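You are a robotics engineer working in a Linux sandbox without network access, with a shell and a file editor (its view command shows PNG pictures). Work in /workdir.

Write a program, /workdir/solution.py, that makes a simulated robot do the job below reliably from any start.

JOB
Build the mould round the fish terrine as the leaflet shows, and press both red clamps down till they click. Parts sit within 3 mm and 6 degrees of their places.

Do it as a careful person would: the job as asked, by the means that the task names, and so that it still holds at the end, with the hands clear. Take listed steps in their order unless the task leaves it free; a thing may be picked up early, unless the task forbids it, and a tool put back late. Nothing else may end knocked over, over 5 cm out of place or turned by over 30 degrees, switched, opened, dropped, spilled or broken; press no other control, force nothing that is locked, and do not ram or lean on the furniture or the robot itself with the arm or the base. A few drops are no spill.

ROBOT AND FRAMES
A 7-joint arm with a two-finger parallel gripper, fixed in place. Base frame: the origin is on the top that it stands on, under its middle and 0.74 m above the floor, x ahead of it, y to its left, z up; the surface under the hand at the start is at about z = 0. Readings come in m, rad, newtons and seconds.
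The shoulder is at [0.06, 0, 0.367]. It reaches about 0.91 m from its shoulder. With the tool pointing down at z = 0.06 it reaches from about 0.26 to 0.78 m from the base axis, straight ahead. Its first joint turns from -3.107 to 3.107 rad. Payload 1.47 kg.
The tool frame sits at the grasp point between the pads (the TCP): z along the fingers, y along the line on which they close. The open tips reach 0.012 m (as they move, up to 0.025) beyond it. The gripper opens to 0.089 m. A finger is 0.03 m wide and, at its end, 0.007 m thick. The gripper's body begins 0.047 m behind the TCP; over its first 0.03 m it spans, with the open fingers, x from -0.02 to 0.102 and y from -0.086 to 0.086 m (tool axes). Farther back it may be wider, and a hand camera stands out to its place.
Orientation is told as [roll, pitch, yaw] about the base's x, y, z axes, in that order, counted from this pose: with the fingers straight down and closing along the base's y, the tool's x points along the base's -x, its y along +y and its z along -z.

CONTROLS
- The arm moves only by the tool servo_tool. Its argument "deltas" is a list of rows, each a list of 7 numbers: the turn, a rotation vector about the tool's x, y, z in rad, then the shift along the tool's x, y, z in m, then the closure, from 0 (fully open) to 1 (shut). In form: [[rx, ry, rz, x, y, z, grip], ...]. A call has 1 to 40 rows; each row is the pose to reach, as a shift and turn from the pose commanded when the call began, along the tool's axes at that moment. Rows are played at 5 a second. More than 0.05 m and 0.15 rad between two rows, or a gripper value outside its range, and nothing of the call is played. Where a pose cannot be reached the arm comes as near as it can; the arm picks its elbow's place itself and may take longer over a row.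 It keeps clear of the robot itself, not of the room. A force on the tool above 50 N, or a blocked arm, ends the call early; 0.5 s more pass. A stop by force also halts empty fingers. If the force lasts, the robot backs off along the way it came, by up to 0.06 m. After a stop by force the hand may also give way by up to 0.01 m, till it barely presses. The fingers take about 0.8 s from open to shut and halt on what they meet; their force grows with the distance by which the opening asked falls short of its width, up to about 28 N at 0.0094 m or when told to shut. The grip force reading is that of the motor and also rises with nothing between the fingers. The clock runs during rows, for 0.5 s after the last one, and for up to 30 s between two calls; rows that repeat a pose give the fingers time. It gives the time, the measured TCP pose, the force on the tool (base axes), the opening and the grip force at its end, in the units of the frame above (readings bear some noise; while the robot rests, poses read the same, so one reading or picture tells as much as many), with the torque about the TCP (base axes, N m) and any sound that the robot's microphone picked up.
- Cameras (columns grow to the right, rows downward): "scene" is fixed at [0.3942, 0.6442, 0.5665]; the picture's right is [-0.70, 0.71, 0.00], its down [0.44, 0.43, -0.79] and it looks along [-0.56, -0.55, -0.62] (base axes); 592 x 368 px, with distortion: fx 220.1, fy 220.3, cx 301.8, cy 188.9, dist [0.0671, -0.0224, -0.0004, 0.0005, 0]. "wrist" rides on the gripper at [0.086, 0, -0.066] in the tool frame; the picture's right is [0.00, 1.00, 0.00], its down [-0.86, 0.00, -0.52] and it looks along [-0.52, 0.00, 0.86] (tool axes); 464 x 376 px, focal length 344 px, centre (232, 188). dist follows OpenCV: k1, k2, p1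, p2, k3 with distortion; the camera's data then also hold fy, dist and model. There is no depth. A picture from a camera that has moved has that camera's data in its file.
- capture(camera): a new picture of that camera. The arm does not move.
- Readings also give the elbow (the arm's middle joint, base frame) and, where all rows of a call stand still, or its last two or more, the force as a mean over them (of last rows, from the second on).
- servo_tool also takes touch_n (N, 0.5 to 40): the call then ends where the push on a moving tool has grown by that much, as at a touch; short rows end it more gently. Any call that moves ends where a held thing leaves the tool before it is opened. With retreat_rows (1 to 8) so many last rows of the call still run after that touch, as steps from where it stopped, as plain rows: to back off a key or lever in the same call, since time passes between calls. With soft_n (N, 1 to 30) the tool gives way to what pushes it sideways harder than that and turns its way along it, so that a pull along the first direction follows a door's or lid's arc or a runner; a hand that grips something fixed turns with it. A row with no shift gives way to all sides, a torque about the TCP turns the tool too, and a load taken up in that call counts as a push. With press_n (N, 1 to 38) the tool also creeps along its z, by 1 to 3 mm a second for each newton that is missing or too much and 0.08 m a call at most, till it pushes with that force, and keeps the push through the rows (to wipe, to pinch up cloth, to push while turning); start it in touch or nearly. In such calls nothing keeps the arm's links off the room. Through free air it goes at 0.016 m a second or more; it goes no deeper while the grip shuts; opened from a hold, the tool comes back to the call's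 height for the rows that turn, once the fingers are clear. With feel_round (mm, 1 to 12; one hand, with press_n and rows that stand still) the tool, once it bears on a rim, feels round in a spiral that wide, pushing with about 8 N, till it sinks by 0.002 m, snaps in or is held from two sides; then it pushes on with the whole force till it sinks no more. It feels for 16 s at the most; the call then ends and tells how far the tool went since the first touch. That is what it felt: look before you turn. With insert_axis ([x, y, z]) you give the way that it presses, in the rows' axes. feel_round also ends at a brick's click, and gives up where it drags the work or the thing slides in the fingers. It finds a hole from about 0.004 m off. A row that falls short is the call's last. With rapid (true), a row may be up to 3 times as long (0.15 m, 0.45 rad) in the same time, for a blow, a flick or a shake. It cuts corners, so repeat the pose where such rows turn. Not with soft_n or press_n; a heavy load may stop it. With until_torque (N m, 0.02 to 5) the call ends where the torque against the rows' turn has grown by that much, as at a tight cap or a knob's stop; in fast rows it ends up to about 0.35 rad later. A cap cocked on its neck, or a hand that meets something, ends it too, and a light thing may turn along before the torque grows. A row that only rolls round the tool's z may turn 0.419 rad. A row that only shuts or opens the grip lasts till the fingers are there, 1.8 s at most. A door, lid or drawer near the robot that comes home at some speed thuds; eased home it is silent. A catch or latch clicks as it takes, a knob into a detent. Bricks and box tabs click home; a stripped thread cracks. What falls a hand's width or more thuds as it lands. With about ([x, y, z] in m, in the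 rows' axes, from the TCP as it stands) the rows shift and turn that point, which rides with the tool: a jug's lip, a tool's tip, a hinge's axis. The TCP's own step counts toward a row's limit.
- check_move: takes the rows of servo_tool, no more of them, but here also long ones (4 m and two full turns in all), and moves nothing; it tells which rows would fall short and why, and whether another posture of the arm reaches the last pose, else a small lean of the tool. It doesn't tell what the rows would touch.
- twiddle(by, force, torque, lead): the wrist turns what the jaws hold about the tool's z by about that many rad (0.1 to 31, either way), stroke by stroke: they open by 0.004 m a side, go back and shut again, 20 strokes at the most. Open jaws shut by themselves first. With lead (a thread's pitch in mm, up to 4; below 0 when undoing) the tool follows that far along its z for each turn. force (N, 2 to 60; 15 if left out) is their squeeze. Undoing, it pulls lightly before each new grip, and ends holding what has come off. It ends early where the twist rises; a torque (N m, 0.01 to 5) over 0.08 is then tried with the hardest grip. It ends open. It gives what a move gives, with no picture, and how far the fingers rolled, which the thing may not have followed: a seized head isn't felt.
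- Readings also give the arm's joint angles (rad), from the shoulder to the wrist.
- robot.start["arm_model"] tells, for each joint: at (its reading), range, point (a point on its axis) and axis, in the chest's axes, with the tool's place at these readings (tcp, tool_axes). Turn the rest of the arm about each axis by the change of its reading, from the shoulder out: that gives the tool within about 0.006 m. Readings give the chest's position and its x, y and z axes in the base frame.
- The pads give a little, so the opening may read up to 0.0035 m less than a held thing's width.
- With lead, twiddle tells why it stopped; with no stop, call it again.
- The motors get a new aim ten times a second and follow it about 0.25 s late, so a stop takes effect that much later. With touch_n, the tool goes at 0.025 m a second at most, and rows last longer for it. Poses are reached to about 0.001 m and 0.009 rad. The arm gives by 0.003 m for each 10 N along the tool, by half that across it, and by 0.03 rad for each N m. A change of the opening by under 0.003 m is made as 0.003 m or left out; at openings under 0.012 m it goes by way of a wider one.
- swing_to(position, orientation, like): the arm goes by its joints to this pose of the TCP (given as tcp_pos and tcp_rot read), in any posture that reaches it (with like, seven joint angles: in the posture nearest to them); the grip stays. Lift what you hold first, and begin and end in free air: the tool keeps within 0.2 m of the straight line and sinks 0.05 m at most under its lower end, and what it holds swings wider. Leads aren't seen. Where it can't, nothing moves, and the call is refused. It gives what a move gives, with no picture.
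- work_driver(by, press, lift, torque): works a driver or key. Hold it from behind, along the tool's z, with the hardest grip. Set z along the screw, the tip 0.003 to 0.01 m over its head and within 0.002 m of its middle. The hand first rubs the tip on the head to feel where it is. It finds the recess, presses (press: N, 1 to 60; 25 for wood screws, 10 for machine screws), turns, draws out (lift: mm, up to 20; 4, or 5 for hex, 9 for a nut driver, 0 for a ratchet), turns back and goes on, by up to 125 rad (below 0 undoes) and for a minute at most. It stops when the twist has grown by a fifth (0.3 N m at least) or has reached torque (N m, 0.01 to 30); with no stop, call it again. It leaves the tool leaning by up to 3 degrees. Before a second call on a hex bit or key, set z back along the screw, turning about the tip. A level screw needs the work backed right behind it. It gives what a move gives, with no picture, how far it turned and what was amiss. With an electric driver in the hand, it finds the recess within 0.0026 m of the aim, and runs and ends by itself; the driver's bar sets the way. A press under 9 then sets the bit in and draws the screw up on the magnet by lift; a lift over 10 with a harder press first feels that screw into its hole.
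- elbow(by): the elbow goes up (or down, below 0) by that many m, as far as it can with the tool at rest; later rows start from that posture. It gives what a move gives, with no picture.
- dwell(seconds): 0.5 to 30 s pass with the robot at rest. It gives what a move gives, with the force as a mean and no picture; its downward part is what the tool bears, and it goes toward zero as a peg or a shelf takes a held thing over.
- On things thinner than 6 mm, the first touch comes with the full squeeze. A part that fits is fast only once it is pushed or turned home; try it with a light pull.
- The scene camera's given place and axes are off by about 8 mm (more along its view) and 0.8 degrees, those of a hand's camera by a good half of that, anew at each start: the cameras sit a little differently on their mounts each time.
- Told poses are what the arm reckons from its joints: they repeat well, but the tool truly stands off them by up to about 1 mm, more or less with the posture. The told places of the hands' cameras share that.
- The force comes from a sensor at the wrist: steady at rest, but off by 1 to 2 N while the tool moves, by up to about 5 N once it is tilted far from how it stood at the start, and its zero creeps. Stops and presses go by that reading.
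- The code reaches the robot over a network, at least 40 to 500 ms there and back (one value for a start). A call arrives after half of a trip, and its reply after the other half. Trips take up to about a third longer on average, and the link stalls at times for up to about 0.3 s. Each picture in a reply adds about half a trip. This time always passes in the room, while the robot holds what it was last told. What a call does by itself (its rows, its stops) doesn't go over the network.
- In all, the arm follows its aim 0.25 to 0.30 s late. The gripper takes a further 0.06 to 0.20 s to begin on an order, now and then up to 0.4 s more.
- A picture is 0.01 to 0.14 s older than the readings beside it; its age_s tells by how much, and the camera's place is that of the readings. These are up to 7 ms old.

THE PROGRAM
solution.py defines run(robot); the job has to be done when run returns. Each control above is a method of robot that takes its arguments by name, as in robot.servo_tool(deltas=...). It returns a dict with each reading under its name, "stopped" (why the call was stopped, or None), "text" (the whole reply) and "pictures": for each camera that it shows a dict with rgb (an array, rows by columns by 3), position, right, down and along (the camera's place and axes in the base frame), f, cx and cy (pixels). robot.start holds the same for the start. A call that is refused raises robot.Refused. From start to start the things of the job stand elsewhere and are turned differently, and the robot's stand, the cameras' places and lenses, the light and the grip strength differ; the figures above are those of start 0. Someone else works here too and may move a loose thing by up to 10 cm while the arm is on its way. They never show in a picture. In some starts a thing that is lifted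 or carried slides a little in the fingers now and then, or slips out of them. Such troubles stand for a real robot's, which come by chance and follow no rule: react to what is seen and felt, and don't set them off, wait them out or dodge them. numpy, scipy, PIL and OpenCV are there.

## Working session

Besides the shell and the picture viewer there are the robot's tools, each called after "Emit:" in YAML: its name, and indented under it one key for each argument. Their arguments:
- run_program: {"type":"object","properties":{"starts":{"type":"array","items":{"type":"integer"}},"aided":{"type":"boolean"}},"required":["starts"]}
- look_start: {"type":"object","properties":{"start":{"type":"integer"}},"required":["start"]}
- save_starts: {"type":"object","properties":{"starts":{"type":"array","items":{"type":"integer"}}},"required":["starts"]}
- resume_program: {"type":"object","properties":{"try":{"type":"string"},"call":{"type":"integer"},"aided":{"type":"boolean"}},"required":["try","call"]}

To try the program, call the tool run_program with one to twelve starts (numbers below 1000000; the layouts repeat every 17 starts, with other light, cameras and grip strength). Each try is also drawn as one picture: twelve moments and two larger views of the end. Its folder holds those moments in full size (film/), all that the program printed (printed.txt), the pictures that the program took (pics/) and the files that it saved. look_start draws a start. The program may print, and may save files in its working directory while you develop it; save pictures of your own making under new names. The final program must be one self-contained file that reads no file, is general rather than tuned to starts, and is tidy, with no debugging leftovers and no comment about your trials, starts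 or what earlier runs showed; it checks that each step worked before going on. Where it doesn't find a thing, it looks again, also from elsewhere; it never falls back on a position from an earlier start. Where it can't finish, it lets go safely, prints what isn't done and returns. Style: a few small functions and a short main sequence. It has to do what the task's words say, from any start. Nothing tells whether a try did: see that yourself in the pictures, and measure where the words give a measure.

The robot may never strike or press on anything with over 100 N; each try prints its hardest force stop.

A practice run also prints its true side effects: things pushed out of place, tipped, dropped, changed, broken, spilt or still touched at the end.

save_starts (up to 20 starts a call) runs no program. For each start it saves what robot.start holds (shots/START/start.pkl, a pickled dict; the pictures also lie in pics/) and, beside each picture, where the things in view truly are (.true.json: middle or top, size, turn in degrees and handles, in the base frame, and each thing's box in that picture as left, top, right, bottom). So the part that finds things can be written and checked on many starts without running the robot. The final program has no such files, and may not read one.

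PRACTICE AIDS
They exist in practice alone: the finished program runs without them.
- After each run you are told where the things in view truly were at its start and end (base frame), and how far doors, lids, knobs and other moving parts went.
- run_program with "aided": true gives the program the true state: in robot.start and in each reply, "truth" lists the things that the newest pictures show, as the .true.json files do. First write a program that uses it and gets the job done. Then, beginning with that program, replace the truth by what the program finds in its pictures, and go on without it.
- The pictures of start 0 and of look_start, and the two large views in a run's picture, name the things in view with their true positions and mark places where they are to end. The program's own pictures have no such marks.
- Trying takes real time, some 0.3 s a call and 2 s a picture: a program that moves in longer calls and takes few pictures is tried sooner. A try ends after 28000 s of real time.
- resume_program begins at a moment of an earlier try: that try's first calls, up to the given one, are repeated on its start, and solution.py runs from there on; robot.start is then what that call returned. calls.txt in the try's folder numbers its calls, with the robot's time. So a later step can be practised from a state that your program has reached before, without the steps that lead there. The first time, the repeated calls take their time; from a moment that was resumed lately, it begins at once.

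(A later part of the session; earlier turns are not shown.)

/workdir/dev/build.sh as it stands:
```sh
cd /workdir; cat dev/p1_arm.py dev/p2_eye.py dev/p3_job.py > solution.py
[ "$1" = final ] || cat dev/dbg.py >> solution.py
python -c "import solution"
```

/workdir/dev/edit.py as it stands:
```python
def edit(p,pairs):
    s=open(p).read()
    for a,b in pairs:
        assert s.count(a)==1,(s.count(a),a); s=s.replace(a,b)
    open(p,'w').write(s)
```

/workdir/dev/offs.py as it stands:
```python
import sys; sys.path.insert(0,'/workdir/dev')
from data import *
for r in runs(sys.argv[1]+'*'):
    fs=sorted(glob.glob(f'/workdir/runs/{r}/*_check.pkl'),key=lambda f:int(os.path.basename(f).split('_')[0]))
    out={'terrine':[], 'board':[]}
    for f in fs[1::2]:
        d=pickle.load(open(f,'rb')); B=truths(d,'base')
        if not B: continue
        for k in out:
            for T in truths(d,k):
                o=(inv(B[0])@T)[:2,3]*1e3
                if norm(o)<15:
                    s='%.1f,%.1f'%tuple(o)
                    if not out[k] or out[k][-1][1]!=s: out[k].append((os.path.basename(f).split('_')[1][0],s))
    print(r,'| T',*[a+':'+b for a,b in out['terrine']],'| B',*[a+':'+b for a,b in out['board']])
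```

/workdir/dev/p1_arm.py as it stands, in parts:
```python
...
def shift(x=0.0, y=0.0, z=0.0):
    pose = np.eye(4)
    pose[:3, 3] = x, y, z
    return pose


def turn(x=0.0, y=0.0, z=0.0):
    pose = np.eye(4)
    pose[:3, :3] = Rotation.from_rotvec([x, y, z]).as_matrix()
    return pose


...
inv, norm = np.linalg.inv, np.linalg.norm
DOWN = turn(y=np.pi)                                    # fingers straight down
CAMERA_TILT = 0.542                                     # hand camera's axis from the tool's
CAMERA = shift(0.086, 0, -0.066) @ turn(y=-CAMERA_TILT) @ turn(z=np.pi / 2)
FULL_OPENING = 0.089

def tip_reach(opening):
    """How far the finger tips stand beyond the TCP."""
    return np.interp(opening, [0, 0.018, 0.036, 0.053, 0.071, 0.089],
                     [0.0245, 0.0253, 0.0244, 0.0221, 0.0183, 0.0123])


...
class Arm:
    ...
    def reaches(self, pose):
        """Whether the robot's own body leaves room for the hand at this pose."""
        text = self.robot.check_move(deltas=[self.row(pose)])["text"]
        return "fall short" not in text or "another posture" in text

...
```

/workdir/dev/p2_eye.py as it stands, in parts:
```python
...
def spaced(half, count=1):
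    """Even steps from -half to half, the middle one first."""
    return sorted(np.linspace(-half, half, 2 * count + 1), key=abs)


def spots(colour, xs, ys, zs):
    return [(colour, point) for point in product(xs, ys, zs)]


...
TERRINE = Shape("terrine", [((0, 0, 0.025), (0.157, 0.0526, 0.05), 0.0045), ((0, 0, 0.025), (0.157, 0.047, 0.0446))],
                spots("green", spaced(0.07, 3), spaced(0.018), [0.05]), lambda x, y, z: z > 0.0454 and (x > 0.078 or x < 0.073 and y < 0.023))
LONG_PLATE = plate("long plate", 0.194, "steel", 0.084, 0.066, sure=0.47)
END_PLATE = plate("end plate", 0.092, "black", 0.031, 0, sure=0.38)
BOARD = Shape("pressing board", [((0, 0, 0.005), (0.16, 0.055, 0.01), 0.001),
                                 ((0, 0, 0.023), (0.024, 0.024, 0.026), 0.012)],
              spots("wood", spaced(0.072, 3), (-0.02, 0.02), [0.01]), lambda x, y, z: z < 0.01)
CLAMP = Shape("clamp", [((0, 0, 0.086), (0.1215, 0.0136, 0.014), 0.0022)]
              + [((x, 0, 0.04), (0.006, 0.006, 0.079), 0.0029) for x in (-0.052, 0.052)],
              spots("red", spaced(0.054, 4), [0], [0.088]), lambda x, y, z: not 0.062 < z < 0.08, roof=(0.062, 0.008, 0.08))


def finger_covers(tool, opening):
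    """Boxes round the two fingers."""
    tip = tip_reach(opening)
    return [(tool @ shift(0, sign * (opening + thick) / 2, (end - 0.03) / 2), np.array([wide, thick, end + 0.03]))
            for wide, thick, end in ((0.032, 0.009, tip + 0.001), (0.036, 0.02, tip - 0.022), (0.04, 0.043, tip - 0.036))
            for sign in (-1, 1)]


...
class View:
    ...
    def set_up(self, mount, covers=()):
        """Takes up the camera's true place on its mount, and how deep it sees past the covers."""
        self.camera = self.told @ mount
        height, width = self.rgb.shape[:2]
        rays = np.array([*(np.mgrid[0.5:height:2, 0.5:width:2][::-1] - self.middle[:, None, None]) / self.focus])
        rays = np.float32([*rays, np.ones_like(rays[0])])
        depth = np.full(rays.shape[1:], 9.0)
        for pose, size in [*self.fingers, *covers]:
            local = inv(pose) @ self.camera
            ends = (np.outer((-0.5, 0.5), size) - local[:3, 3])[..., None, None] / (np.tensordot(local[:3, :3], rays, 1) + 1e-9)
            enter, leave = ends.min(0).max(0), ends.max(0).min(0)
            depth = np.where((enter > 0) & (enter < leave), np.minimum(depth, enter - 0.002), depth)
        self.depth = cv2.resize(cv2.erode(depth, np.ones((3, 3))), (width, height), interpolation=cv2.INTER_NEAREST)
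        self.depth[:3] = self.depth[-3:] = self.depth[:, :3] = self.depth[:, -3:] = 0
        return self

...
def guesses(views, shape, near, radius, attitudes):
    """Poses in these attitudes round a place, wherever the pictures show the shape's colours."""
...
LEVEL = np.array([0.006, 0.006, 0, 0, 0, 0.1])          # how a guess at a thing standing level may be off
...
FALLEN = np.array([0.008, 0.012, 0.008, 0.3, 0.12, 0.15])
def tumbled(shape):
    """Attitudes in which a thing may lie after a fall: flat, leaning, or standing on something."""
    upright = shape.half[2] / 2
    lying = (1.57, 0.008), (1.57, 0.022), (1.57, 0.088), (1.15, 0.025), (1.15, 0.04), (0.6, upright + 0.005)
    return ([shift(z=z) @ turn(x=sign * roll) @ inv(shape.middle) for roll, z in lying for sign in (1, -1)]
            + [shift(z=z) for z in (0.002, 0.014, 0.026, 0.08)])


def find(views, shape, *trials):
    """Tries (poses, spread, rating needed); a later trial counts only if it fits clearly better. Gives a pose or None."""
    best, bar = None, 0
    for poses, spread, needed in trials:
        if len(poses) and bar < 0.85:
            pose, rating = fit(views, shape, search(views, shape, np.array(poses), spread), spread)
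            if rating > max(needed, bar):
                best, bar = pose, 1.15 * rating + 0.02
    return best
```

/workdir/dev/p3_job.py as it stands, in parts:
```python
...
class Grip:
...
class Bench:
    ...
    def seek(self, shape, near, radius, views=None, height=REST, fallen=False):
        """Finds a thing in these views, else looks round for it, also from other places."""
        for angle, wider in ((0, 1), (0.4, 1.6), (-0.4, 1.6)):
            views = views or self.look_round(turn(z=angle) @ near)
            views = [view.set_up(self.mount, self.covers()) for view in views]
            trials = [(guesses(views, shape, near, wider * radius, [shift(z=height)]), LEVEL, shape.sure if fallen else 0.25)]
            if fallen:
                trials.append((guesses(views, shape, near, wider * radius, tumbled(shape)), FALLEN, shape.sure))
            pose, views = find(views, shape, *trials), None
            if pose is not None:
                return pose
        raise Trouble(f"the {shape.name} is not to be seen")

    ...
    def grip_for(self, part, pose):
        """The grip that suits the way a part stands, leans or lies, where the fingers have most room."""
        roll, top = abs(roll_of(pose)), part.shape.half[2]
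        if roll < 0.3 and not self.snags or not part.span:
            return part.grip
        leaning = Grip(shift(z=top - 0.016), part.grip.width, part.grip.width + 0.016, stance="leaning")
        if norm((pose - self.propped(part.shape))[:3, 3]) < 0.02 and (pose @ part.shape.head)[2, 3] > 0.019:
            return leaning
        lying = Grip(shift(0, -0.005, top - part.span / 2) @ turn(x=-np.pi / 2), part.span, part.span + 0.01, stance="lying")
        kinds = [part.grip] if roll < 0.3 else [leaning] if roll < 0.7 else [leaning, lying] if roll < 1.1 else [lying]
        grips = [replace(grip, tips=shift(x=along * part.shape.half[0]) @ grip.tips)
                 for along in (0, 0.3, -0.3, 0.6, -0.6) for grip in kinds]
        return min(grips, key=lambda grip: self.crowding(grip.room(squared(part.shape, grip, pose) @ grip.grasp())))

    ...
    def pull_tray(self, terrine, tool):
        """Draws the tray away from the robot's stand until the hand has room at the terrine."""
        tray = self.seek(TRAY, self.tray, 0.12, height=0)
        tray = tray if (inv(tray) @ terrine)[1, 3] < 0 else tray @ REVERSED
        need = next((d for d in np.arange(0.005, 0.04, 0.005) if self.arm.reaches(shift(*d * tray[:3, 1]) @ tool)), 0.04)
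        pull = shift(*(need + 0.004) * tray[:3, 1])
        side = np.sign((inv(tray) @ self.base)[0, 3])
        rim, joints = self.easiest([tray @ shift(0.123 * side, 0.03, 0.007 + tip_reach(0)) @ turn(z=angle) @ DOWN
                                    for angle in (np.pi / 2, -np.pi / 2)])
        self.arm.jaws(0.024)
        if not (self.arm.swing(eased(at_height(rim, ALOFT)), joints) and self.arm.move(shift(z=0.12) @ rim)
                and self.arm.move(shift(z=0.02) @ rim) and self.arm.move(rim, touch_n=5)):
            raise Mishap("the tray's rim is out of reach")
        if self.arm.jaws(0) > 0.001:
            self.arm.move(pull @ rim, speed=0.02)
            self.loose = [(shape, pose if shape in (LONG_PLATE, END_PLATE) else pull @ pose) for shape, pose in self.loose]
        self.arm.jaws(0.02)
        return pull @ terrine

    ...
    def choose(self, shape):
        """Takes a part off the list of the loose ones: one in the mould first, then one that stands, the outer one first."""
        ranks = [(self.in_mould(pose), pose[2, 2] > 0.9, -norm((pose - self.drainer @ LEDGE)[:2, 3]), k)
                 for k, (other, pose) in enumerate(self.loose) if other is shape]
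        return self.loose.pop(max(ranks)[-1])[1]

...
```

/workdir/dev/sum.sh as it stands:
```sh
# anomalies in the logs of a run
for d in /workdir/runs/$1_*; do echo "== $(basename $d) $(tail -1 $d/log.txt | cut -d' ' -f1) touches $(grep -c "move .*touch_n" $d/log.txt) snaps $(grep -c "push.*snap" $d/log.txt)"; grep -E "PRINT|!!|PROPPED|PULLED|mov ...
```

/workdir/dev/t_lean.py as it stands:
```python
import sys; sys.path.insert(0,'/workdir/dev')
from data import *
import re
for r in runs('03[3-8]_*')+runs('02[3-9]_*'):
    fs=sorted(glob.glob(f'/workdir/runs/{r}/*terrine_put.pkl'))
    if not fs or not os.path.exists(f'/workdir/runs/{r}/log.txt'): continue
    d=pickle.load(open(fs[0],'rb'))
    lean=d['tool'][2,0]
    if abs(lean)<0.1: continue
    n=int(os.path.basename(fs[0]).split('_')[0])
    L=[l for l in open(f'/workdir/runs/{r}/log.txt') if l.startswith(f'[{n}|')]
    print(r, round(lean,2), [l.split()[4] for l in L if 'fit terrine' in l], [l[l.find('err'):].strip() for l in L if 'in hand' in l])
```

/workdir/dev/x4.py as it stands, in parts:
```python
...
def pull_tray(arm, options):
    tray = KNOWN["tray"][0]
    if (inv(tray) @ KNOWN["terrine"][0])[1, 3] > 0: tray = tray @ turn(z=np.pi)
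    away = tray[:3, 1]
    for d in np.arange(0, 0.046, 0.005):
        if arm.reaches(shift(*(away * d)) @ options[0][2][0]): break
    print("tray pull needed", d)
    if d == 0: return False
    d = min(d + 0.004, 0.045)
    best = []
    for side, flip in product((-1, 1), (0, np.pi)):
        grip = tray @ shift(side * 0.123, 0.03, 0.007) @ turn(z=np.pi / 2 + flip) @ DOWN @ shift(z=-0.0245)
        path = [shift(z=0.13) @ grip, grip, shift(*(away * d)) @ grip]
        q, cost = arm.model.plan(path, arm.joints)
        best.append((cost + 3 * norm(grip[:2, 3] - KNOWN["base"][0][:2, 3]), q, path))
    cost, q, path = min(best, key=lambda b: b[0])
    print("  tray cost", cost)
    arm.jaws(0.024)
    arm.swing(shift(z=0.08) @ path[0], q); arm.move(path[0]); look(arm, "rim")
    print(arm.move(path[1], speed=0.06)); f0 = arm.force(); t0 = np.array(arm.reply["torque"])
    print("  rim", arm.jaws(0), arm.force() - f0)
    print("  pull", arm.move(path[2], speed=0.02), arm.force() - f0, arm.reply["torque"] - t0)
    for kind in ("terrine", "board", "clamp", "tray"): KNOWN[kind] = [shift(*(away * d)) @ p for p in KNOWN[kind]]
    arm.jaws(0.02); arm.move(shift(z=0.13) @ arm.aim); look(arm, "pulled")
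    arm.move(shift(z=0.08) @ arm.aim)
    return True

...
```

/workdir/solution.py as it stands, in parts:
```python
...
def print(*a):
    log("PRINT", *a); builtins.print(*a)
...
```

Emit:
run_program:
  starts: [51,52,53,54,55,56,57,58,59,60,61,62]
  aided: true

```text
start 51: the program ran to its end; ended at 810 s after 340 calls; force stops 0; side effects: none; picture: runs/041_start51/film.png
truly, at the start (base frame, m): mould base middle [0.338, -0.028, 0.016], turned -141.0 degrees; long side plate middle [0.549, 0.131, 0.037], turned -135.0 degrees; end plate middle [0.538, 0.223, 0.037], turned -135.0 degrees; long side plate middle [0.6, 0.08, 0.037], turned -135.0 degrees; end plate middle [0.457, 0.14, 0.037], turned -135.0 degrees; fish terrine middle [0.124, -0.194, 0.029], turned -135.0 degrees; pressing board middle [0.177, -0.248, 0.022], turned -135.0 degrees; bridge clamp middle [0.221, -0.292, 0.051], turned -45.0 degrees; bridge clamp middle [0.258, -0.328, 0.051], turned -45.0 degrees; plate drainer middle [0.549, 0.131, 0.01], turned -135.0 degrees
truly, at the end (base frame, m): mould base middle [0.338, -0.028, 0.016], turned -141.0 degrees; long side plate middle [0.358, -0.052, 0.049], turned -141.0 degrees; end plate middle [0.273, -0.08, 0.049], turned 129.0 degrees; long side plate middle [0.319, -0.004, 0.049], turned -141.0 degrees; end plate middle [0.404, 0.024, 0.049], turned 129.0 degrees; pressing board middle [0.338, -0.028, 0.094], turned -141.0 degrees; bridge clamp middle [0.377, 0.003, 0.063], turned 39.0 degrees; bridge clamp middle [0.299, -0.059, 0.063], turned 39.0 degrees; terrine mould leaflet middle [0.549, -0.272, 0.133], turned -135.0 degrees; terrine tray middle [0.186, -0.257, 0.009], turned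 -135.0 degrees; plate drainer middle [0.549, 0.131, 0.01], turned -135.0 degrees

start 52: the program ran to its end; ended at 700 s after 339 calls; force stops 0; side effects: none; picture: runs/041_start52/film.png
truly, at the start (base frame, m): mould base middle [0.396, -0.205, 0.016], turned -94.0 degrees; long side plate middle [0.654, -0.333, 0.037], turned 174.0 degrees; end plate middle [0.72, -0.267, 0.037], turned 174.0 degrees; long side plate middle [0.646, -0.404, 0.037], turned 174.0 degrees; end plate middle [0.604, -0.255, 0.037], turned 174.0 degrees; fish terrine middle [0.15, -0.225, 0.029], turned 180.0 degrees; pressing board middle [0.15, -0.301, 0.022], turned 180.0 degrees; bridge clamp middle [0.15, -0.363, 0.051], turned -90.0 degrees; bridge clamp middle [0.15, -0.414, 0.051], turned -90.0 degrees; terrine tray middle [0.15, -0.313, 0.009], turned -180.0 degrees; terrine mould leaflet middle [0.414, -0.584, 0.133], turned 179.0 degrees
truly, at the end (base frame, m): mould base middle [0.396, -0.205, 0.016], turned -94.0 degrees; long side plate middle [0.427, -0.207, 0.049], turned -94.0 degrees; end plate middle [0.39, -0.289, 0.049], turned 176.0 degrees; long side plate middle [0.365, -0.203, 0.049], turned -94.0 degrees; end plate middle [0.403, -0.121, 0.049], turned 176.0 degrees; pressing board middle [0.396, -0.205, 0.094], turned -94.0 degrees; bridge clamp middle [0.393, -0.254, 0.063], turned -94.0 degrees; bridge clamp middle [0.4, -0.155, 0.063], turned -94.0 degrees; terrine tray middle [0.15, -0.313, 0.009], turned 180.0 degrees; terrine mould leaflet middle [0.414, -0.584, 0.133], turned 179.0 degrees; plate drainer middle [0.654, -0.332, 0.01], turned 174.0 degrees

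start 53: the program ran to its end; ended at 812 s after 405 calls; force stops 0; side effects: none; picture: runs/041_start53/film.png
truly, at the start (base frame, m): mould base middle [0.433, -0.172, 0.016], turned 174.0 degrees; long side plate middle [0.69, -0.293, 0.037], turned 180.0 degrees; end plate middle [0.748, -0.221, 0.037], turned 180.0 degrees; long side plate middle [0.69, -0.365, 0.037], turned 180.0 degrees; end plate middle [0.632, -0.221, 0.037], turned 180.0 degrees; fish terrine middle [0.156, -0.221, 0.029], turned -179.0 degrees; pressing board middle [0.157, -0.297, 0.022], turned -179.0 degrees; bridge clamp middle [0.158, -0.358, 0.051], turned -89.0 degrees; bridge clamp middle [0.159, -0.41, 0.051], turned -89.0 degrees
truly, at the end (base frame, m): mould base middle [0.433, -0.172, 0.016], turned 174.0 degrees; long side plate middle [0.436, -0.141, 0.049], turned 174.0 degrees; end plate middle [0.516, -0.181, 0.049], turned -96.0 degrees; long side plate middle [0.43, -0.203, 0.049], turned 174.0 degrees; end plate middle [0.349, -0.163, 0.049], turned -96.0 degrees; fish terrine middle [0.434, -0.173, 0.051], turned 174.0 degrees; pressing board middle [0.434, -0.172, 0.094], turned 174.0 degrees; bridge clamp middle [0.383, -0.167, 0.063], turned -6.0 degrees; bridge clamp middle [0.483, -0.178, 0.063], turned -6.0 degrees; plate drainer middle [0.69, -0.293, 0.01], turned -180.0 degrees; terrine mould leaflet middle [0.477, -0.568, 0.133], turned 179.0 degrees
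the long plate slipped out; trying again

start 54: the program ran to its end; ended at 866 s after 415 calls; force stops 0; side effects: none; picture: runs/041_start54/film.png
truly, at the start (base frame, m): mould base middle [0.213, 0.364, 0.016], turned 157.0 degrees; long side plate middle [0.259, 0.627, 0.037], turned -101.0 degrees; end plate middle [0.199, 0.697, 0.037], turned -101.0 degrees; long side plate middle [0.33, 0.613, 0.037], turned -101.0 degrees; end plate middle [0.178, 0.583, 0.037], turned -101.0 degrees; fish terrine middle [0.172, 0.107, 0.029], turned -89.0 degrees; pressing board middle [0.248, 0.108, 0.022], turned -89.0 degrees; bridge clamp middle [0.309, 0.109, 0.051], turned 1.0 degrees; bridge clamp middle [0.361, 0.109, 0.051], turned 1.0 degrees; plate drainer middle [0.259, 0.627, 0.01], turned -101.0 degrees
truly, at the end (base frame, m): mould base middle [0.213, 0.364, 0.016], turned 157.0 degrees; long side plate middle [0.226, 0.393, 0.049], turned -24.0 degrees; end plate middle [0.29, 0.33, 0.049], turned -114.0 degrees; long side plate middle [0.201, 0.336, 0.049], turned -24.0 degrees; end plate middle [0.136, 0.398, 0.049], turned -114.0 degrees; fish terrine middle [0.213, 0.365, 0.051], turned -24.0 degrees; pressing board middle [0.214, 0.364, 0.094], turned 156.0 degrees; bridge clamp middle [0.167, 0.384, 0.063], turned -23.0 degrees; bridge clamp middle [0.259, 0.344, 0.063], turned -23.0 degrees; terrine mould leaflet middle [0.532, 0.288, 0.133], turned -89.0 degrees; terrine tray middle [0.301, 0.107, 0.009], turned -90.0 degrees; plate drainer middle [0.259, 0.627, 0.01], turned -101.0 degrees

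start 55: the program ran to its end; ended at 1597 s after 701 calls; force stops 0; side effects: none; picture: runs/041_start55/film.png
truly, at the start (base frame, m): mould base middle [0.41, 0.077, 0.016], turned 119.0 degrees; long side plate middle [0.619, 0.218, 0.037], turned -134.0 degrees; end plate middle [0.607, 0.31, 0.037], turned -134.0 degrees; long side plate middle [0.67, 0.168, 0.037], turned -134.0 degrees; end plate middle [0.526, 0.226, 0.037], turned -134.0 degrees; fish terrine middle [0.194, -0.053, 0.029], turned -135.0 degrees; pressing board middle [0.248, -0.107, 0.022], turned -135.0 degrees; bridge clamp middle [0.292, -0.15, 0.051], turned -45.0 degrees; bridge clamp middle [0.328, -0.187, 0.051], turned -45.0 degrees; plate drainer middle [0.619, 0.218, 0.01], turned -134.0 degrees; terrine mould leaflet middle [0.658, -0.084, 0.133], turned -134.0 degrees; terrine tray middle [0.257, -0.115, 0.009], turned -135.0 degrees
truly, at the end (base frame, m): mould base middle [0.41, 0.077, 0.016], turned 119.0 degrees; long side plate middle [0.438, 0.092, 0.049], turned -61.0 degrees; end plate middle [0.452, 0.003, 0.049], turned -151.0 degrees; long side plate middle [0.384, 0.061, 0.049], turned -61.0 degrees; end plate middle [0.369, 0.15, 0.049], turned -151.0 degrees; pressing board middle [0.411, 0.076, 0.094], turned -61.0 degrees; bridge clamp middle [0.386, 0.12, 0.063], turned -61.0 degrees; bridge clamp middle [0.435, 0.033, 0.063], turned -61.0 degrees; terrine mould leaflet middle [0.658, -0.084, 0.133], turned -134.0 degrees; terrine tray middle [0.267, -0.127, 0.009], turned -136.0 degrees; plate drainer middle [0.621, 0.216, 0.01], turned -135.0 degrees
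the terrine slipped out; trying again
the long plate slipped out; trying again
the long plate slipped out; trying again
the long plate slipped out; trying again
the long plate slipped out; trying again
the end plate slipped out; trying again

start 56: the program ran to its end; ended at 773 s after 406 calls; force stops 0; side effects: none; picture: runs/041_start56/film.png
truly, at the start (base frame, m): mould base middle [0.334, 0.003, 0.016], turned -29.0 degrees; long side plate middle [0.562, 0.117, 0.037], turned -135.0 degrees; end plate middle [0.551, 0.209, 0.037], turned -135.0 degrees; long side plate middle [0.613, 0.066, 0.037], turned -135.0 degrees; end plate middle [0.47, 0.126, 0.037], turned -135.0 degrees; fish terrine middle [0.145, -0.175, 0.029], turned -136.0 degrees; pressing board middle [0.198, -0.23, 0.022], turned -136.0 degrees; bridge clamp middle [0.241, -0.274, 0.051], turned -46.0 degrees; bridge clamp middle [0.278, -0.311, 0.051], turned -46.0 degrees; plate drainer middle [0.562, 0.117, 0.01], turned -135.0 degrees
truly, at the end (base frame, m): mould base middle [0.334, 0.003, 0.016], turned -29.0 degrees; long side plate middle [0.35, 0.03, 0.049], turned 151.0 degrees; end plate middle [0.408, -0.037, 0.049], turned -119.0 degrees; long side plate middle [0.319, -0.024, 0.049], turned 151.0 degrees; end plate middle [0.261, 0.044, 0.049], turned -119.0 degrees; pressing board middle [0.334, 0.004, 0.094], turned -29.0 degrees; bridge clamp middle [0.291, 0.028, 0.063], turned -29.0 degrees; bridge clamp middle [0.378, -0.021, 0.063], turned -29.0 degrees; terrine mould leaflet middle [0.521, -0.282, 0.133], turned -135.0 degrees; plate drainer middle [0.562, 0.117, 0.01], turned -135.0 degrees; terrine tray middle [0.212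, -0.244, 0.009], turned -136.0 degrees
the end plate slipped out; trying again

start 57: the program ran to its end; ended at 673 s after 371 calls; force stops 0; side effects: none; picture: runs/041_start57/film.png
truly, at the start (base frame, m): mould base middle [0.384, -0.005, 0.016], turned -13.0 degrees; long side plate middle [0.602, 0.157, 0.037], turned -131.0 degrees; end plate middle [0.586, 0.248, 0.037], turned -131.0 degrees; long side plate middle [0.656, 0.109, 0.037], turned -131.0 degrees; end plate middle [0.51, 0.16, 0.037], turned -131.0 degrees; fish terrine middle [0.158, -0.156, 0.029], turned -133.0 degrees; pressing board middle [0.213, -0.208, 0.022], turned -133.0 degrees; bridge clamp middle [0.257, -0.251, 0.051], turned -43.0 degrees; bridge clamp middle [0.295, -0.286, 0.051], turned -43.0 degrees; terrine tray middle [0.221, -0.216, 0.009], turned -133.0 degrees; terrine mould leaflet middle [0.607, -0.202, 0.133], turned -132.0 degrees
truly, at the end (base frame, m): mould base middle [0.384, -0.005, 0.016], turned -13.0 degrees; long side plate middle [0.391, 0.025, 0.049], turned 167.0 degrees; end plate middle [0.466, -0.023, 0.049], turned -103.0 degrees; long side plate middle [0.378, -0.035, 0.049], turned 167.0 degrees; end plate middle [0.302, 0.013, 0.049], turned -103.0 degrees; fish terrine middle [0.384, -0.005, 0.051], turned -13.0 degrees; pressing board middle [0.384, -0.005, 0.094], turned -12.0 degrees; bridge clamp middle [0.335, 0.006, 0.063], turned -13.0 degrees; bridge clamp middle [0.433, -0.016, 0.063], turned -13.0 degrees; terrine mould leaflet middle [0.608, -0.202, 0.133], turned -132.0 degrees; plate drainer middle [0.602, 0.157, 0.01], turned -131.0 degrees; terrine tray middle [0.251, -0.247, 0.009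], turned -134.0 degrees

start 58: the program ran to its end; ended at 672 s after 339 calls; force stops 0; side effects: none; picture: runs/041_start58/film.png
truly, at the start (base frame, m): mould base middle [0.307, -0.319, 0.016], turned -82.0 degrees; long side plate middle [0.564, -0.294, 0.037], turned 176.0 degrees; end plate middle [0.627, -0.226, 0.037], turned 176.0 degrees; long side plate middle [0.559, -0.365, 0.037], turned 176.0 degrees; end plate middle [0.512, -0.217, 0.037], turned 176.0 degrees; fish terrine middle [0.05, -0.225, 0.029], turned 180.0 degrees; pressing board middle [0.05, -0.301, 0.022], turned 180.0 degrees; bridge clamp middle [0.05, -0.363, 0.051], turned -90.0 degrees; bridge clamp middle [0.05, -0.415, 0.051], turned -90.0 degrees; plate drainer middle [0.564, -0.294, 0.01], turned 176.0 degrees
truly, at the end (base frame, m): mould base middle [0.307, -0.319, 0.016], turned -82.0 degrees; long side plate middle [0.338, -0.314, 0.049], turned 98.0 degrees; end plate middle [0.32, -0.402, 0.049], turned -172.0 degrees; long side plate middle [0.276, -0.323, 0.049], turned 98.0 degrees; end plate middle [0.295, -0.236, 0.049], turned -172.0 degrees; fish terrine middle [0.308, -0.32, 0.051], turned -82.0 degrees; pressing board middle [0.308, -0.319, 0.094], turned -82.0 degrees; bridge clamp middle [0.3, -0.269, 0.063], turned -82.0 degrees; bridge clamp middle [0.314, -0.368, 0.063], turned -82.0 degrees; terrine mould leaflet middle [0.296, -0.574, 0.133], turned 179.0 degrees; plate drainer middle [0.564, -0.293, 0.01], turned 176.0 degrees; terrine tray middle [0.05, -0.313, 0.009], turned 180.0 degrees

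start 59: the program ran to its end; ended at 835 s after 381 calls; force stops 0; side effects: none; picture: runs/041_start59/film.png
truly, at the start (base frame, m): mould base middle [0.491, 0.042, 0.016], turned -132.0 degrees; long side plate middle [0.657, 0.241, 0.037], turned -137.0 degrees; end plate middle [0.65, 0.333, 0.037], turned -137.0 degrees; long side plate middle [0.706, 0.188, 0.037], turned -137.0 degrees; end plate middle [0.565, 0.254, 0.037], turned -137.0 degrees; fish terrine middle [0.23, -0.088, 0.029], turned -135.0 degrees; pressing board middle [0.284, -0.142, 0.022], turned -135.0 degrees; bridge clamp middle [0.327, -0.186, 0.051], turned -45.0 degrees; bridge clamp middle [0.364, -0.222, 0.051], turned -45.0 degrees
truly, at the end (base frame, m): mould base middle [0.491, 0.042, 0.016], turned -132.0 degrees; long side plate middle [0.515, 0.021, 0.049], turned -132.0 degrees; end plate middle [0.435, -0.021, 0.049], turned 138.0 degrees; long side plate middle [0.468, 0.063, 0.049], turned -132.0 degrees; end plate middle [0.547, 0.105, 0.049], turned 138.0 degrees; fish terrine middle [0.491, 0.043, 0.051], turned -132.0 degrees; pressing board middle [0.492, 0.041, 0.094], turned -132.0 degrees; bridge clamp middle [0.524, 0.079, 0.063], turned 48.0 degrees; bridge clamp middle [0.458, 0.004, 0.063], turned 48.0 degrees; terrine mould leaflet middle [0.672, -0.133, 0.133], turned -136.0 degrees; terrine tray middle [0.292, -0.15, 0.009], turned -135.0 degrees; plate drainer middle [0.657, 0.241, 0.01], turned -137.0 degrees
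the long plate slipped out; trying again

start 60: the program ran to its end; ended at 762 s after 382 calls; force stops 0; side effects: none; picture: runs/041_start60/film.png
truly, at the start (base frame, m): mould base middle [0.217, 0.41, 0.016], turned -172.0 degrees; long side plate middle [0.321, 0.667, 0.037], turned -92.0 degrees; end plate middle [0.251, 0.728, 0.037], turned -92.0 degrees; long side plate middle [0.393, 0.665, 0.037], turned -92.0 degrees; end plate middle [0.246, 0.612, 0.037], turned -92.0 degrees; fish terrine middle [0.22, 0.172, 0.029], turned -90.0 degrees; pressing board middle [0.296, 0.172, 0.022], turned -90.0 degrees; bridge clamp middle [0.358, 0.172, 0.051], turned 0.0 degrees; bridge clamp middle [0.41, 0.172, 0.051], turned 0.0 degrees; terrine tray middle [0.308, 0.172, 0.009], turned -90.0 degrees; plate drainer middle [0.321, 0.667, 0.01], turned -92.0 degrees
truly, at the end (base frame, m): mould base middle [0.217, 0.41, 0.016], turned -172.0 degrees; long side plate middle [0.222, 0.379, 0.049], turned -172.0 degrees; end plate middle [0.134, 0.399, 0.049], turned -82.0 degrees; long side plate middle [0.213, 0.441, 0.049], turned 8.0 degrees; end plate middle [0.301, 0.421, 0.049], turned -82.0 degrees; fish terrine middle [0.217, 0.41, 0.051], turned 8.0 degrees; pressing board middle [0.216, 0.41, 0.094], turned -172.0 degrees; bridge clamp middle [0.167, 0.403, 0.063], turned 8.0 degrees; bridge clamp middle [0.266, 0.417, 0.063], turned 8.0 degrees; terrine tray middle [0.308, 0.172, 0.009], turned -90.0 degrees; plate drainer middle [0.321, 0.667, 0.01], turned -92.0 degrees
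the end plate slipped out; trying again

start 61: the program ran to its end; ended at 1249 s after 565 calls; force stops 0; side effects: none; picture: runs/041_start61/film.png
truly, at the start (base frame, m): mould base middle [0.447, 0.158, 0.016], turned -43.0 degrees; long side plate middle [0.696, 0.254, 0.037], turned -130.0 degrees; end plate middle [0.678, 0.344, 0.037], turned -130.0 degrees; long side plate middle [0.751, 0.207, 0.037], turned -130.0 degrees; end plate middle [0.603, 0.256, 0.037], turned -130.0 degrees; fish terrine middle [0.259, -0.057, 0.029], turned -133.0 degrees; pressing board middle [0.314, -0.109, 0.022], turned -133.0 degrees; bridge clamp middle [0.359, -0.151, 0.051], turned -43.0 degrees; bridge clamp middle [0.397, -0.187, 0.051], turned -43.0 degrees; terrine tray middle [0.323, -0.117, 0.009], turned -133.0 degrees; terrine mould leaflet middle [0.687, -0.109, 0.133], turned -135.0 degrees
truly, at the end (base frame, m): mould base middle [0.447, 0.158, 0.016], turned -43.0 degrees; long side plate middle [0.469, 0.181, 0.049], turned -43.0 degrees; end plate middle [0.509, 0.101, 0.049], turned -133.0 degrees; long side plate middle [0.426, 0.136, 0.049], turned -44.0 degrees; end plate middle [0.387, 0.216, 0.049], turned -133.0 degrees; pressing board middle [0.448, 0.159, 0.094], turned -44.0 degrees; bridge clamp middle [0.484, 0.124, 0.063], turned -43.0 degrees; bridge clamp middle [0.411, 0.193, 0.063], turned -43.0 degrees; terrine mould leaflet middle [0.687, -0.109, 0.133], turned -135.0 degrees; plate drainer middle [0.696, 0.254, 0.01], turned -130.0 degrees; terrine tray middle [0.323, -0.117, 0.009], turned -133.0 degrees
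the clamp slipped out; trying again
the fingers met something at the clamp; trying again

start 62: the program ran to its end; ended at 742 s after 343 calls; force stops 0; side effects: none; picture: runs/041_start62/film.png
truly, at the start (base frame, m): mould base middle [0.47, -0.311, 0.016], turned 98.0 degrees; long side plate middle [0.694, -0.342, 0.037], turned 179.0 degrees; end plate middle [0.752, -0.271, 0.038], turned 179.0 degrees; long side plate middle [0.693, -0.414, 0.037], turned 179.0 degrees; end plate middle [0.637, -0.269, 0.037], turned 179.0 degrees; fish terrine middle [0.139, -0.224, 0.029], turned -176.0 degrees; pressing board middle [0.144, -0.3, 0.022], turned -176.0 degrees; bridge clamp middle [0.148, -0.362, 0.051], turned -86.0 degrees; bridge clamp middle [0.152, -0.414, 0.051], turned -86.0 degrees; terrine tray middle [0.145, -0.312, 0.009], turned -176.0 degrees
truly, at the end (base frame, m): mould base middle [0.47, -0.311, 0.016], turned 98.0 degrees; long side plate middle [0.5, -0.306, 0.049], turned 98.0 degrees; end plate middle [0.482, -0.394, 0.049], turned -172.0 degrees; long side plate middle [0.439, -0.315, 0.049], turned -82.0 degrees; end plate middle [0.458, -0.227, 0.049], turned -172.0 degrees; fish terrine middle [0.471, -0.309, 0.051], turned -82.0 degrees; pressing board middle [0.47, -0.312, 0.094], turned -82.0 degrees; bridge clamp middle [0.477, -0.36, 0.063], turned -82.0 degrees; bridge clamp middle [0.463, -0.261, 0.063], turned -82.0 degrees; terrine mould leaflet middle [0.517, -0.577, 0.133], turned 180.0 degrees; plate drainer middle [0.694, -0.341, 0.01], turned 179.0 degrees; terrine tray middle [0.145, -0.312, 0.009], turned -176.0 degrees
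```

```bash
cd /workdir; sh dev/sum.sh 041 130 | grep -v "move False"; python dev/offs.py 041; for d in runs/041_*; do echo "$(basename $d): $(grep " push" $d/log.txt | awk '{printf "%s:%s ", $3,$5}')"; done
```

```text
== 041_start51 [91|805s] touches 18 snaps 2
== 041_start52 [91|698s] touches 18 snaps 2
== 041_start53 [118|810s] touches 19 snaps 2
[52|300s] PRINT the long plate slipped out; trying again
== 041_start54 [104|863s] touches 21 snaps 2
[29|167s] PULLED [0.044  0.0003]
[36|245s] !! NOT SEATED terrine [ 0.0093 -0.0021  0.      0.      0.      0.006 ] err [0.1 0.1 0. ] -0.3 tilt 0.0/0
== 041_start55 [206|1594s] touches 34 snaps 2
[29|171s] PULLED [ 0.017  -0.0169]
[32|215s] PRINT the terrine slipped out; trying again
[51|339s] !! NOT SEATED terrine [ 0.0062  0.0031  0.002   0.075  -0.008  -0.0035] err [-2.4  1.   1.9] -0.2 tilt 4.3/0
[68|516s] PRINT the long plate slipped out; trying again
[83|631s] PRINT the long plate slipped out; trying again
[98|744s] PRINT the long plate slipped out; trying again
[113|855s] PRINT the long plate slipped out; trying again
[143|1103s] PRINT the end plate slipped out; trying again
[172|1312s] !! NOT SEATED pressing board [ 0.0011  0.0004  0.0055  0.0247  0.0217 -0.0097] err [-1.5 -0.1  2.5] -0.8 tilt 1.9/6
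== 041_start56 [112|769s] touches 20 snaps 2
[29|145s] PULLED [ 0.0063 -0.0064]
[60|425s] PRINT the end plate slipped out; trying again
== 041_start57 [97|671s] touches 19 snaps 2
[29|137s] PULLED [ 0.0319 -0.0303]
== 041_start58 [91|670s] touches 18 snaps 2
== 041_start59 [106|832s] touches 19 snaps 2
[40|279s] PRINT the long plate slipped out; trying again
== 041_start60 [106|760s] touches 19 snaps 2
[47|334s] PRINT the end plate slipped out; trying again
== 041_start61 [176|1246s] touches 40 snaps 2
[69|575s] PRINT the clamp slipped out; trying again
[103|781s] PRINT the fingers met something at the clamp; trying again
[130|924s] !! DRAGGED [-0.03  0.  ]
[145|1035s] PROPPED clamp
== 041_start62 [92|740s] touches 19 snaps 2
041_start51 | T t:-0.8,0.6 | B b:0.0,0.0
041_start52 | T t:-0.1,1.0 | B b:0.0,0.0
041_start53 | T t:-1.1,0.9 | B b:-1.0,-0.1
041_start54 | T t:9.7,-2.4 t:0.4,-0.9 | B b:-0.9,-0.4
041_start55 | T t:8.1,0.1 t:-0.4,1.4 l:-0.9,0.5 b:0.0,0.0 | B b:0.5,0.9 b:-1.4,-0.4
041_start56 | T t:0.4,1.4 | B b:-0.5,0.9
041_start57 | T t:0.0,0.0 | B b:0.0,0.0
041_start58 | T t:1.1,0.9 | B b:0.1,1.0
041_start59 | T t:-0.7,-0.7 | B b:0.1,1.4
041_start60 | T t:-0.0,0.0 | B b:1.0,-0.1
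041_start61 | T t:-0.7,-0.7 | B b:0.0,1.4
041_start62 | T t:1.8,-1.3 | B b:-1.0,0.1
041_start51: 10:None 18:snap 10:None 18:snap 
041_start52: 10:None 18:snap 10:None 18:snap 
041_start53: 10:None 18:snap 10:None 18:snap 
041_start54: 10:None 18:snap 10:None 18:snap 
041_start55: 10:None 18:snap 10:None 18:snap 
041_start56: 10:None 18:snap 10:snap 
041_start57: 10:None 18:snap 10:None 18:snap 
041_start58: 10:None 18:snap 10:None 18:snap 
041_start59: 10:None 18:snap 10:None 18:snap 
041_start60: 10:None 18:snap 10:None 18:snap 
041_start61: 10:None 18:snap 10:None 18:snap 
041_start62: 10:None 18:snap 10:None 18:snap 
```

```bash
cd /workdir; for s in 54 55; do grep -B3 -E "in hand" runs/041_start$s/log.txt | grep -E "terrine|in hand" | head -9 | cut -c1-170; done; sed -i "s/runs('03\[3-8\]_\*')+runs('02\[3-9\]_\*')/runs(sys.argv[1])/" dev/t_lean.py; python dev/t_lean.py '041_*'
```

```text
[33|221s]     fit terrine 1 0.51 [0.2423 0.4318 0.1371] 2.728 0.003
[33|221s]     fit terrine 1 0.79 [0.2262 0.4368 0.1105] 2.73 0.623
[33|221s]   in hand [ 0.0163  0.0005 -0.0292 -0.     -0.6204 -0.    ] err [-13.7   0.6 -25. ] 0.4 tilt 35.7/0
[34|225s]     fit terrine 1 0.34 [0.214  0.3658 0.1287] 2.734 0.119
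[34|225s]     fit terrine 1 0.82 [0.2119 0.367  0.1077] 2.732 0.374
[34|225s]   in hand [ 0.0041  0.0002 -0.022   0.     -0.4743  0.    ] err [-13.6   0.7 -15.1] -0.4 tilt 21.4/6
[40|283s]     fit terrine 1 0.75 [0.2399 0.4283 0.1347] 2.728 0.006
[40|283s]   in hand [ 0.0004  0.0002 -0.0001  0.      0.0055  0.    ] err [-0.1  0.7 -0.3] 0.3 tilt 0.3/0
[41|288s]     fit terrine 1 0.74 [0.2128 0.3645 0.0509] 2.728 0.008
[48|316s]     fit terrine 1 0.27 [0.4697 0.1078 0.1322] 2.072 0.007
[48|316s]     fit terrine 1 0.66 [0.4631 0.1201 0.1241] 2.072 0.492
[48|316s]   in hand [ 0.0144  0.001  -0.0102 -0.     -0.4944 -0.    ] err [-0.4  0.2 -5.3] -0.3 tilt 28.2/32
[49|321s]     fit terrine 1 0.56 [0.4111 0.076  0.091 ] 2.076 0.074
[49|321s]     fit terrine 1 0.78 [0.4057 0.0853 0.0863] 2.075 0.448
[49|321s]   in hand [ 0.014   0.0011 -0.0075 -0.     -0.5464 -0.    ] err [-0.3  0.5 -3.4] -0.1 tilt 25.7/27
[55|382s]     fit terrine 1 0.68 [0.4716 0.1125 0.1344] 2.078 0.013
[55|382s]     fit terrine 1 0.7 [0.4717 0.1119 0.1333] 2.078 0.033
[55|382s]   in hand [ 0.0013 -0.001  -0.0005  0.     -0.015   0.    ] err [-1.1 -0.2 -0.6] 0.0 tilt 0.8/0
041_start51 0.3 ['0.67', '0.6'] ['err [ 1.1 -0.2  0.1] -0.2 tilt 0.2/0']
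041_start54 -0.29 ['0.51', '0.79'] ['err [-13.7   0.6 -25. ] 0.4 tilt 35.7/0']
041_start55 0.3 ['0.27', '0.66'] ['err [-0.4  0.2 -5.3] -0.3 tilt 28.2/32']
041_start56 -0.29 ['0.31', '0.28'] ['err [-0.7 -0.3  0.5] -0.4 tilt 0.3/0']
041_start57 -0.3 ['0.72', '0.63'] ['err [0.8 0.2 0.5] -0.5 tilt 0.6/0']
041_start58 0.29 ['0.76'] ['err [-0.8  0.1 -1.6] 0.3 tilt 0.3/0']
041_start59 0.3 ['0.57', '0.78'] ['err [-0.1 -1.  -2.9] 0.2 tilt 0.5/0']
041_start60 -0.15 ['0.73'] ['err [-0.5 -0.4  0.3] -0.2 tilt 0.9/0']
041_start61 -0.29 ['0.72', '0.62'] ['err [-0.4 -0.1 -0.8] 0.4 tilt 0.2/0']
```

```bash
cd /workdir; cp dev/p2_eye.py dev/p2_041.py; cp dev/p3_job.py dev/p3_041.py; cp dev/p1_arm.py dev/p1_041.py; PYTHONPATH=dev python - <<'EOF'
from edit import edit
edit('dev/p2_eye.py',[
('''                spots("green", spaced(0.07, 3), spaced(0.018), [0.05]), lambda x, y, z: z > 0.0454 and (x > 0.078 or x < 0.073 and y < 0.023))
''','''                spots("green", spaced(0.07, 3), spaced(0.018), [0.05]),
                lambda x, y, z: z > 0.0454 and (x > 0.078 or x < 0.073 and y < 0.023))
'''),
('''              spots("red", spaced(0.054, 4), [0], [0.088]), lambda x, y, z: not 0.062 < z < 0.08, roof=(0.062, 0.008, 0.08))
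''','''              spots("red", spaced(0.054, 4), [0], [0.088]),
              lambda x, y, z: not 0.062 < z < 0.08, roof=(0.062, 0.008, 0.08))
'''),
('''    tip = tip_reach(opening)
    return [(tool @ shift(0, sign * (opening + thick) / 2, (end - 0.03) / 2), np.array([wide, thick, end + 0.03]))
            for wide, thick, end in ((0.032, 0.009, tip + 0.001), (0.036, 0.02, tip - 0.022), (0.04, 0.043, tip - 0.036))
            for sign in (-1, 1)]
''','''    tip = tip_reach(opening)
    steps = (0.032, 0.009, tip + 0.001), (0.036, 0.02, tip - 0.022), (0.04, 0.043, tip - 0.036)
    return [(tool @ shift(0, sign * (opening + thick) / 2, (end - 0.03) / 2), np.array([wide, thick, end + 0.03]))
            for wide, thick, end in steps for sign in (-1, 1)]
'''),
('''            ends = (np.outer((-0.5, 0.5), size) - local[:3, 3])[..., None, None] / (np.tensordot(local[:3, :3], rays, 1) + 1e-9)
''','''            faces = (np.outer((-0.5, 0.5), size) - local[:3, 3])[..., None, None]
            ends = faces / (np.tensordot(local[:3, :3], rays, 1) + 1e-9)
'''),
('''    """Tries (poses, spread, rating needed); a later trial counts only if it fits clearly better. Gives a pose or None."""
''','''    """The best pose from searches (poses, spread, rating needed), or None; a later one must fit clearly better."""
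'''),
('def find(views, shape, *trials):','def find(views, shape, *searches):'),
('    for poses, spread, needed in trials:','    for poses, spread, needed in searches:'),
])
edit('dev/p3_job.py',[
('''            trials = [(guesses(views, shape, near, wider * radius, [shift(z=height)]), LEVEL, shape.sure if fallen else 0.25)]
            if fallen:
                trials.append((guesses(views, shape, near, wider * radius, tumbled(shape)), FALLEN, shape.sure))
            pose, views = find(views, shape, *trials), None
''','''            needed = shape.sure if fallen else 0.25
            searches = [(guesses(views, shape, near, wider * radius, [shift(z=height)]), LEVEL, needed)]
            if fallen:
                searches.append((guesses(views, shape, near, wider * radius, tumbled(shape)), FALLEN, needed))
            pose, views = find(views, shape, *searches), None
'''),
('''        lying = Grip(shift(0, -0.005, top - part.span / 2) @ turn(x=-np.pi / 2), part.span, part.span + 0.01, stance="lying")
''','''        across = shift(0, -0.005, top - part.span / 2) @ turn(x=-np.pi / 2)
        lying = Grip(across, part.span, part.span + 0.01, stance="lying")
'''),
('''        need = next((d for d in np.arange(0.005, 0.04, 0.005) if self.arm.reaches(shift(*d * tray[:3, 1]) @ tool)), 0.04)
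        pull = shift(*(need + 0.004) * tray[:3, 1])
''','''        away = tray[:3, 1]
        need = next((d for d in np.arange(0.005, 0.04, 0.005) if self.arm.reaches(shift(*d * away) @ tool)), 0.04)
        pull = shift(*(need + 0.004) * away)
'''),
('''            self.loose = [(shape, pose if shape in (LONG_PLATE, END_PLATE) else pull @ pose) for shape, pose in self.loose]
''','''            self.loose = [(shape, pull @ pose if shape in (BOARD, CLAMP) else pose) for shape, pose in self.loose]
'''),
('''        """Takes a part off the list of the loose ones: one in the mould first, then one that stands, the outer one first."""
''','''        """Takes a part off the list of loose ones: first one in the mould, then one that stands, then the outer."""
'''),
])
EOF
sh dev/build.sh final; awk 'length>120{print FILENAME": "FNR": "length}' solution.py; python -m pyflakes solution.py 2>&1 | head; wc -l solution.py; python - <<'EOF'
import re,ast
src=open('/workdir/solution.py').read()
t=ast.parse(src)
names=[n.name for n in ast.walk(t) if isinstance(n,(ast.FunctionDef,ast.ClassDef))]
for n in t.body:
    if isinstance(n,ast.Assign):
        for x in ast.walk(n.targets[0]):
            if isinstance(x,ast.Name): names.append(x.id)
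for n in set(names):
    if len(re.findall(r'\b'+n+r'\b',src))<2: print('unused',n)
for a in set(re.findall(r'self\.(\w+)',src)):
    if len(re.findall(r'\.'+a+r'\b',src))<2 and f'def {a}' not in src: print('attr',a)
EOF
grep -n -i -E "start|trial|run [0-9]|debug" solution.py
```

```text
python3.13: No module named pyflakes
1049 solution.py
unused run
unused CAMERA
68:    def __init__(self, start):
69:        model, chest = start["arm_model"], np.array(start["chest position"])
130:        self.robot, self.model = robot, Kinematics(robot.start)
133:        self.note(robot.start)
```

```bash
cd /workdir; grep -n "CAMERA" dev/p[123]_*.py | grep -v -E "_0|old"; PYTHONPATH=dev python - <<'EOF'
from edit import edit
edit('dev/p1_arm.py',[('''CAMERA_TILT = 0.542                                     # hand camera's axis from the tool's
CAMERA = shift(0.086, 0, -0.066) @ turn(y=-CAMERA_TILT) @ turn(z=np.pi / 2)
''','')])
EOF
sh dev/build.sh final; grep -c CAMERA solution.py; cp solution.py dev/final_042.py
cat > dev/judge.py <<'EOF'
# paste-free judge: reads "start N: ... truly, at the end ..." text from stdin
import sys,re,numpy as np
SE={'fish terrine':[(0,0,.051,0)],'long side plate':[(0,.031,.049,0),(0,-.031,.049,0)],'end plate':[(.084,0,.049,90),(-.084,0,.049,90)],'pressing board':[(0,0,.094,0)],'bridge clamp':[(.05,0,.063,0),(-.05,0,.063,0)]}
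for line in sys.stdin:
    it=[(m[0].strip(),np.array(eval(m[1])),float(m[2])) for m in re.findall(r'([a-z ]+) middle (\[[^\]]*\]), turned (-?[\d.]+)',line)]
    if not it: continue
    _,b,a=[i for i in it if i[0]=='mould base'][0]; c,s=np.cos(np.radians(a)),np.sin(np.radians(a))
    out=[]
    for n,p,y in it:
        if n in SE:
            d=p-b; l=np.array([c*d[0]+s*d[1],-s*d[0]+c*d[1],p[2]])
            e=min((np.linalg.norm(l-q[:3]),abs((y-a-q[3]+90)%180-90)) for q in SE[n]); out.append(f"{n.split()[0]} {1e3*e[0]:.1f}/{e[1]:.0f}")
    print(len(out),' '.join(out))
EOF
ls runs/041_start51 | grep -v pkl
```

```text
dev/p1_arm.py:52:CAMERA_TILT = 0.542                                     # hand camera's axis from the tool's
dev/p1_arm.py:53:CAMERA = shift(0.086, 0, -0.066) @ turn(y=-CAMERA_TILT) @ turn(z=np.pi / 2)
0
calls.txt
film
film.png
log.txt
pics
printed.txt
solution.py
```

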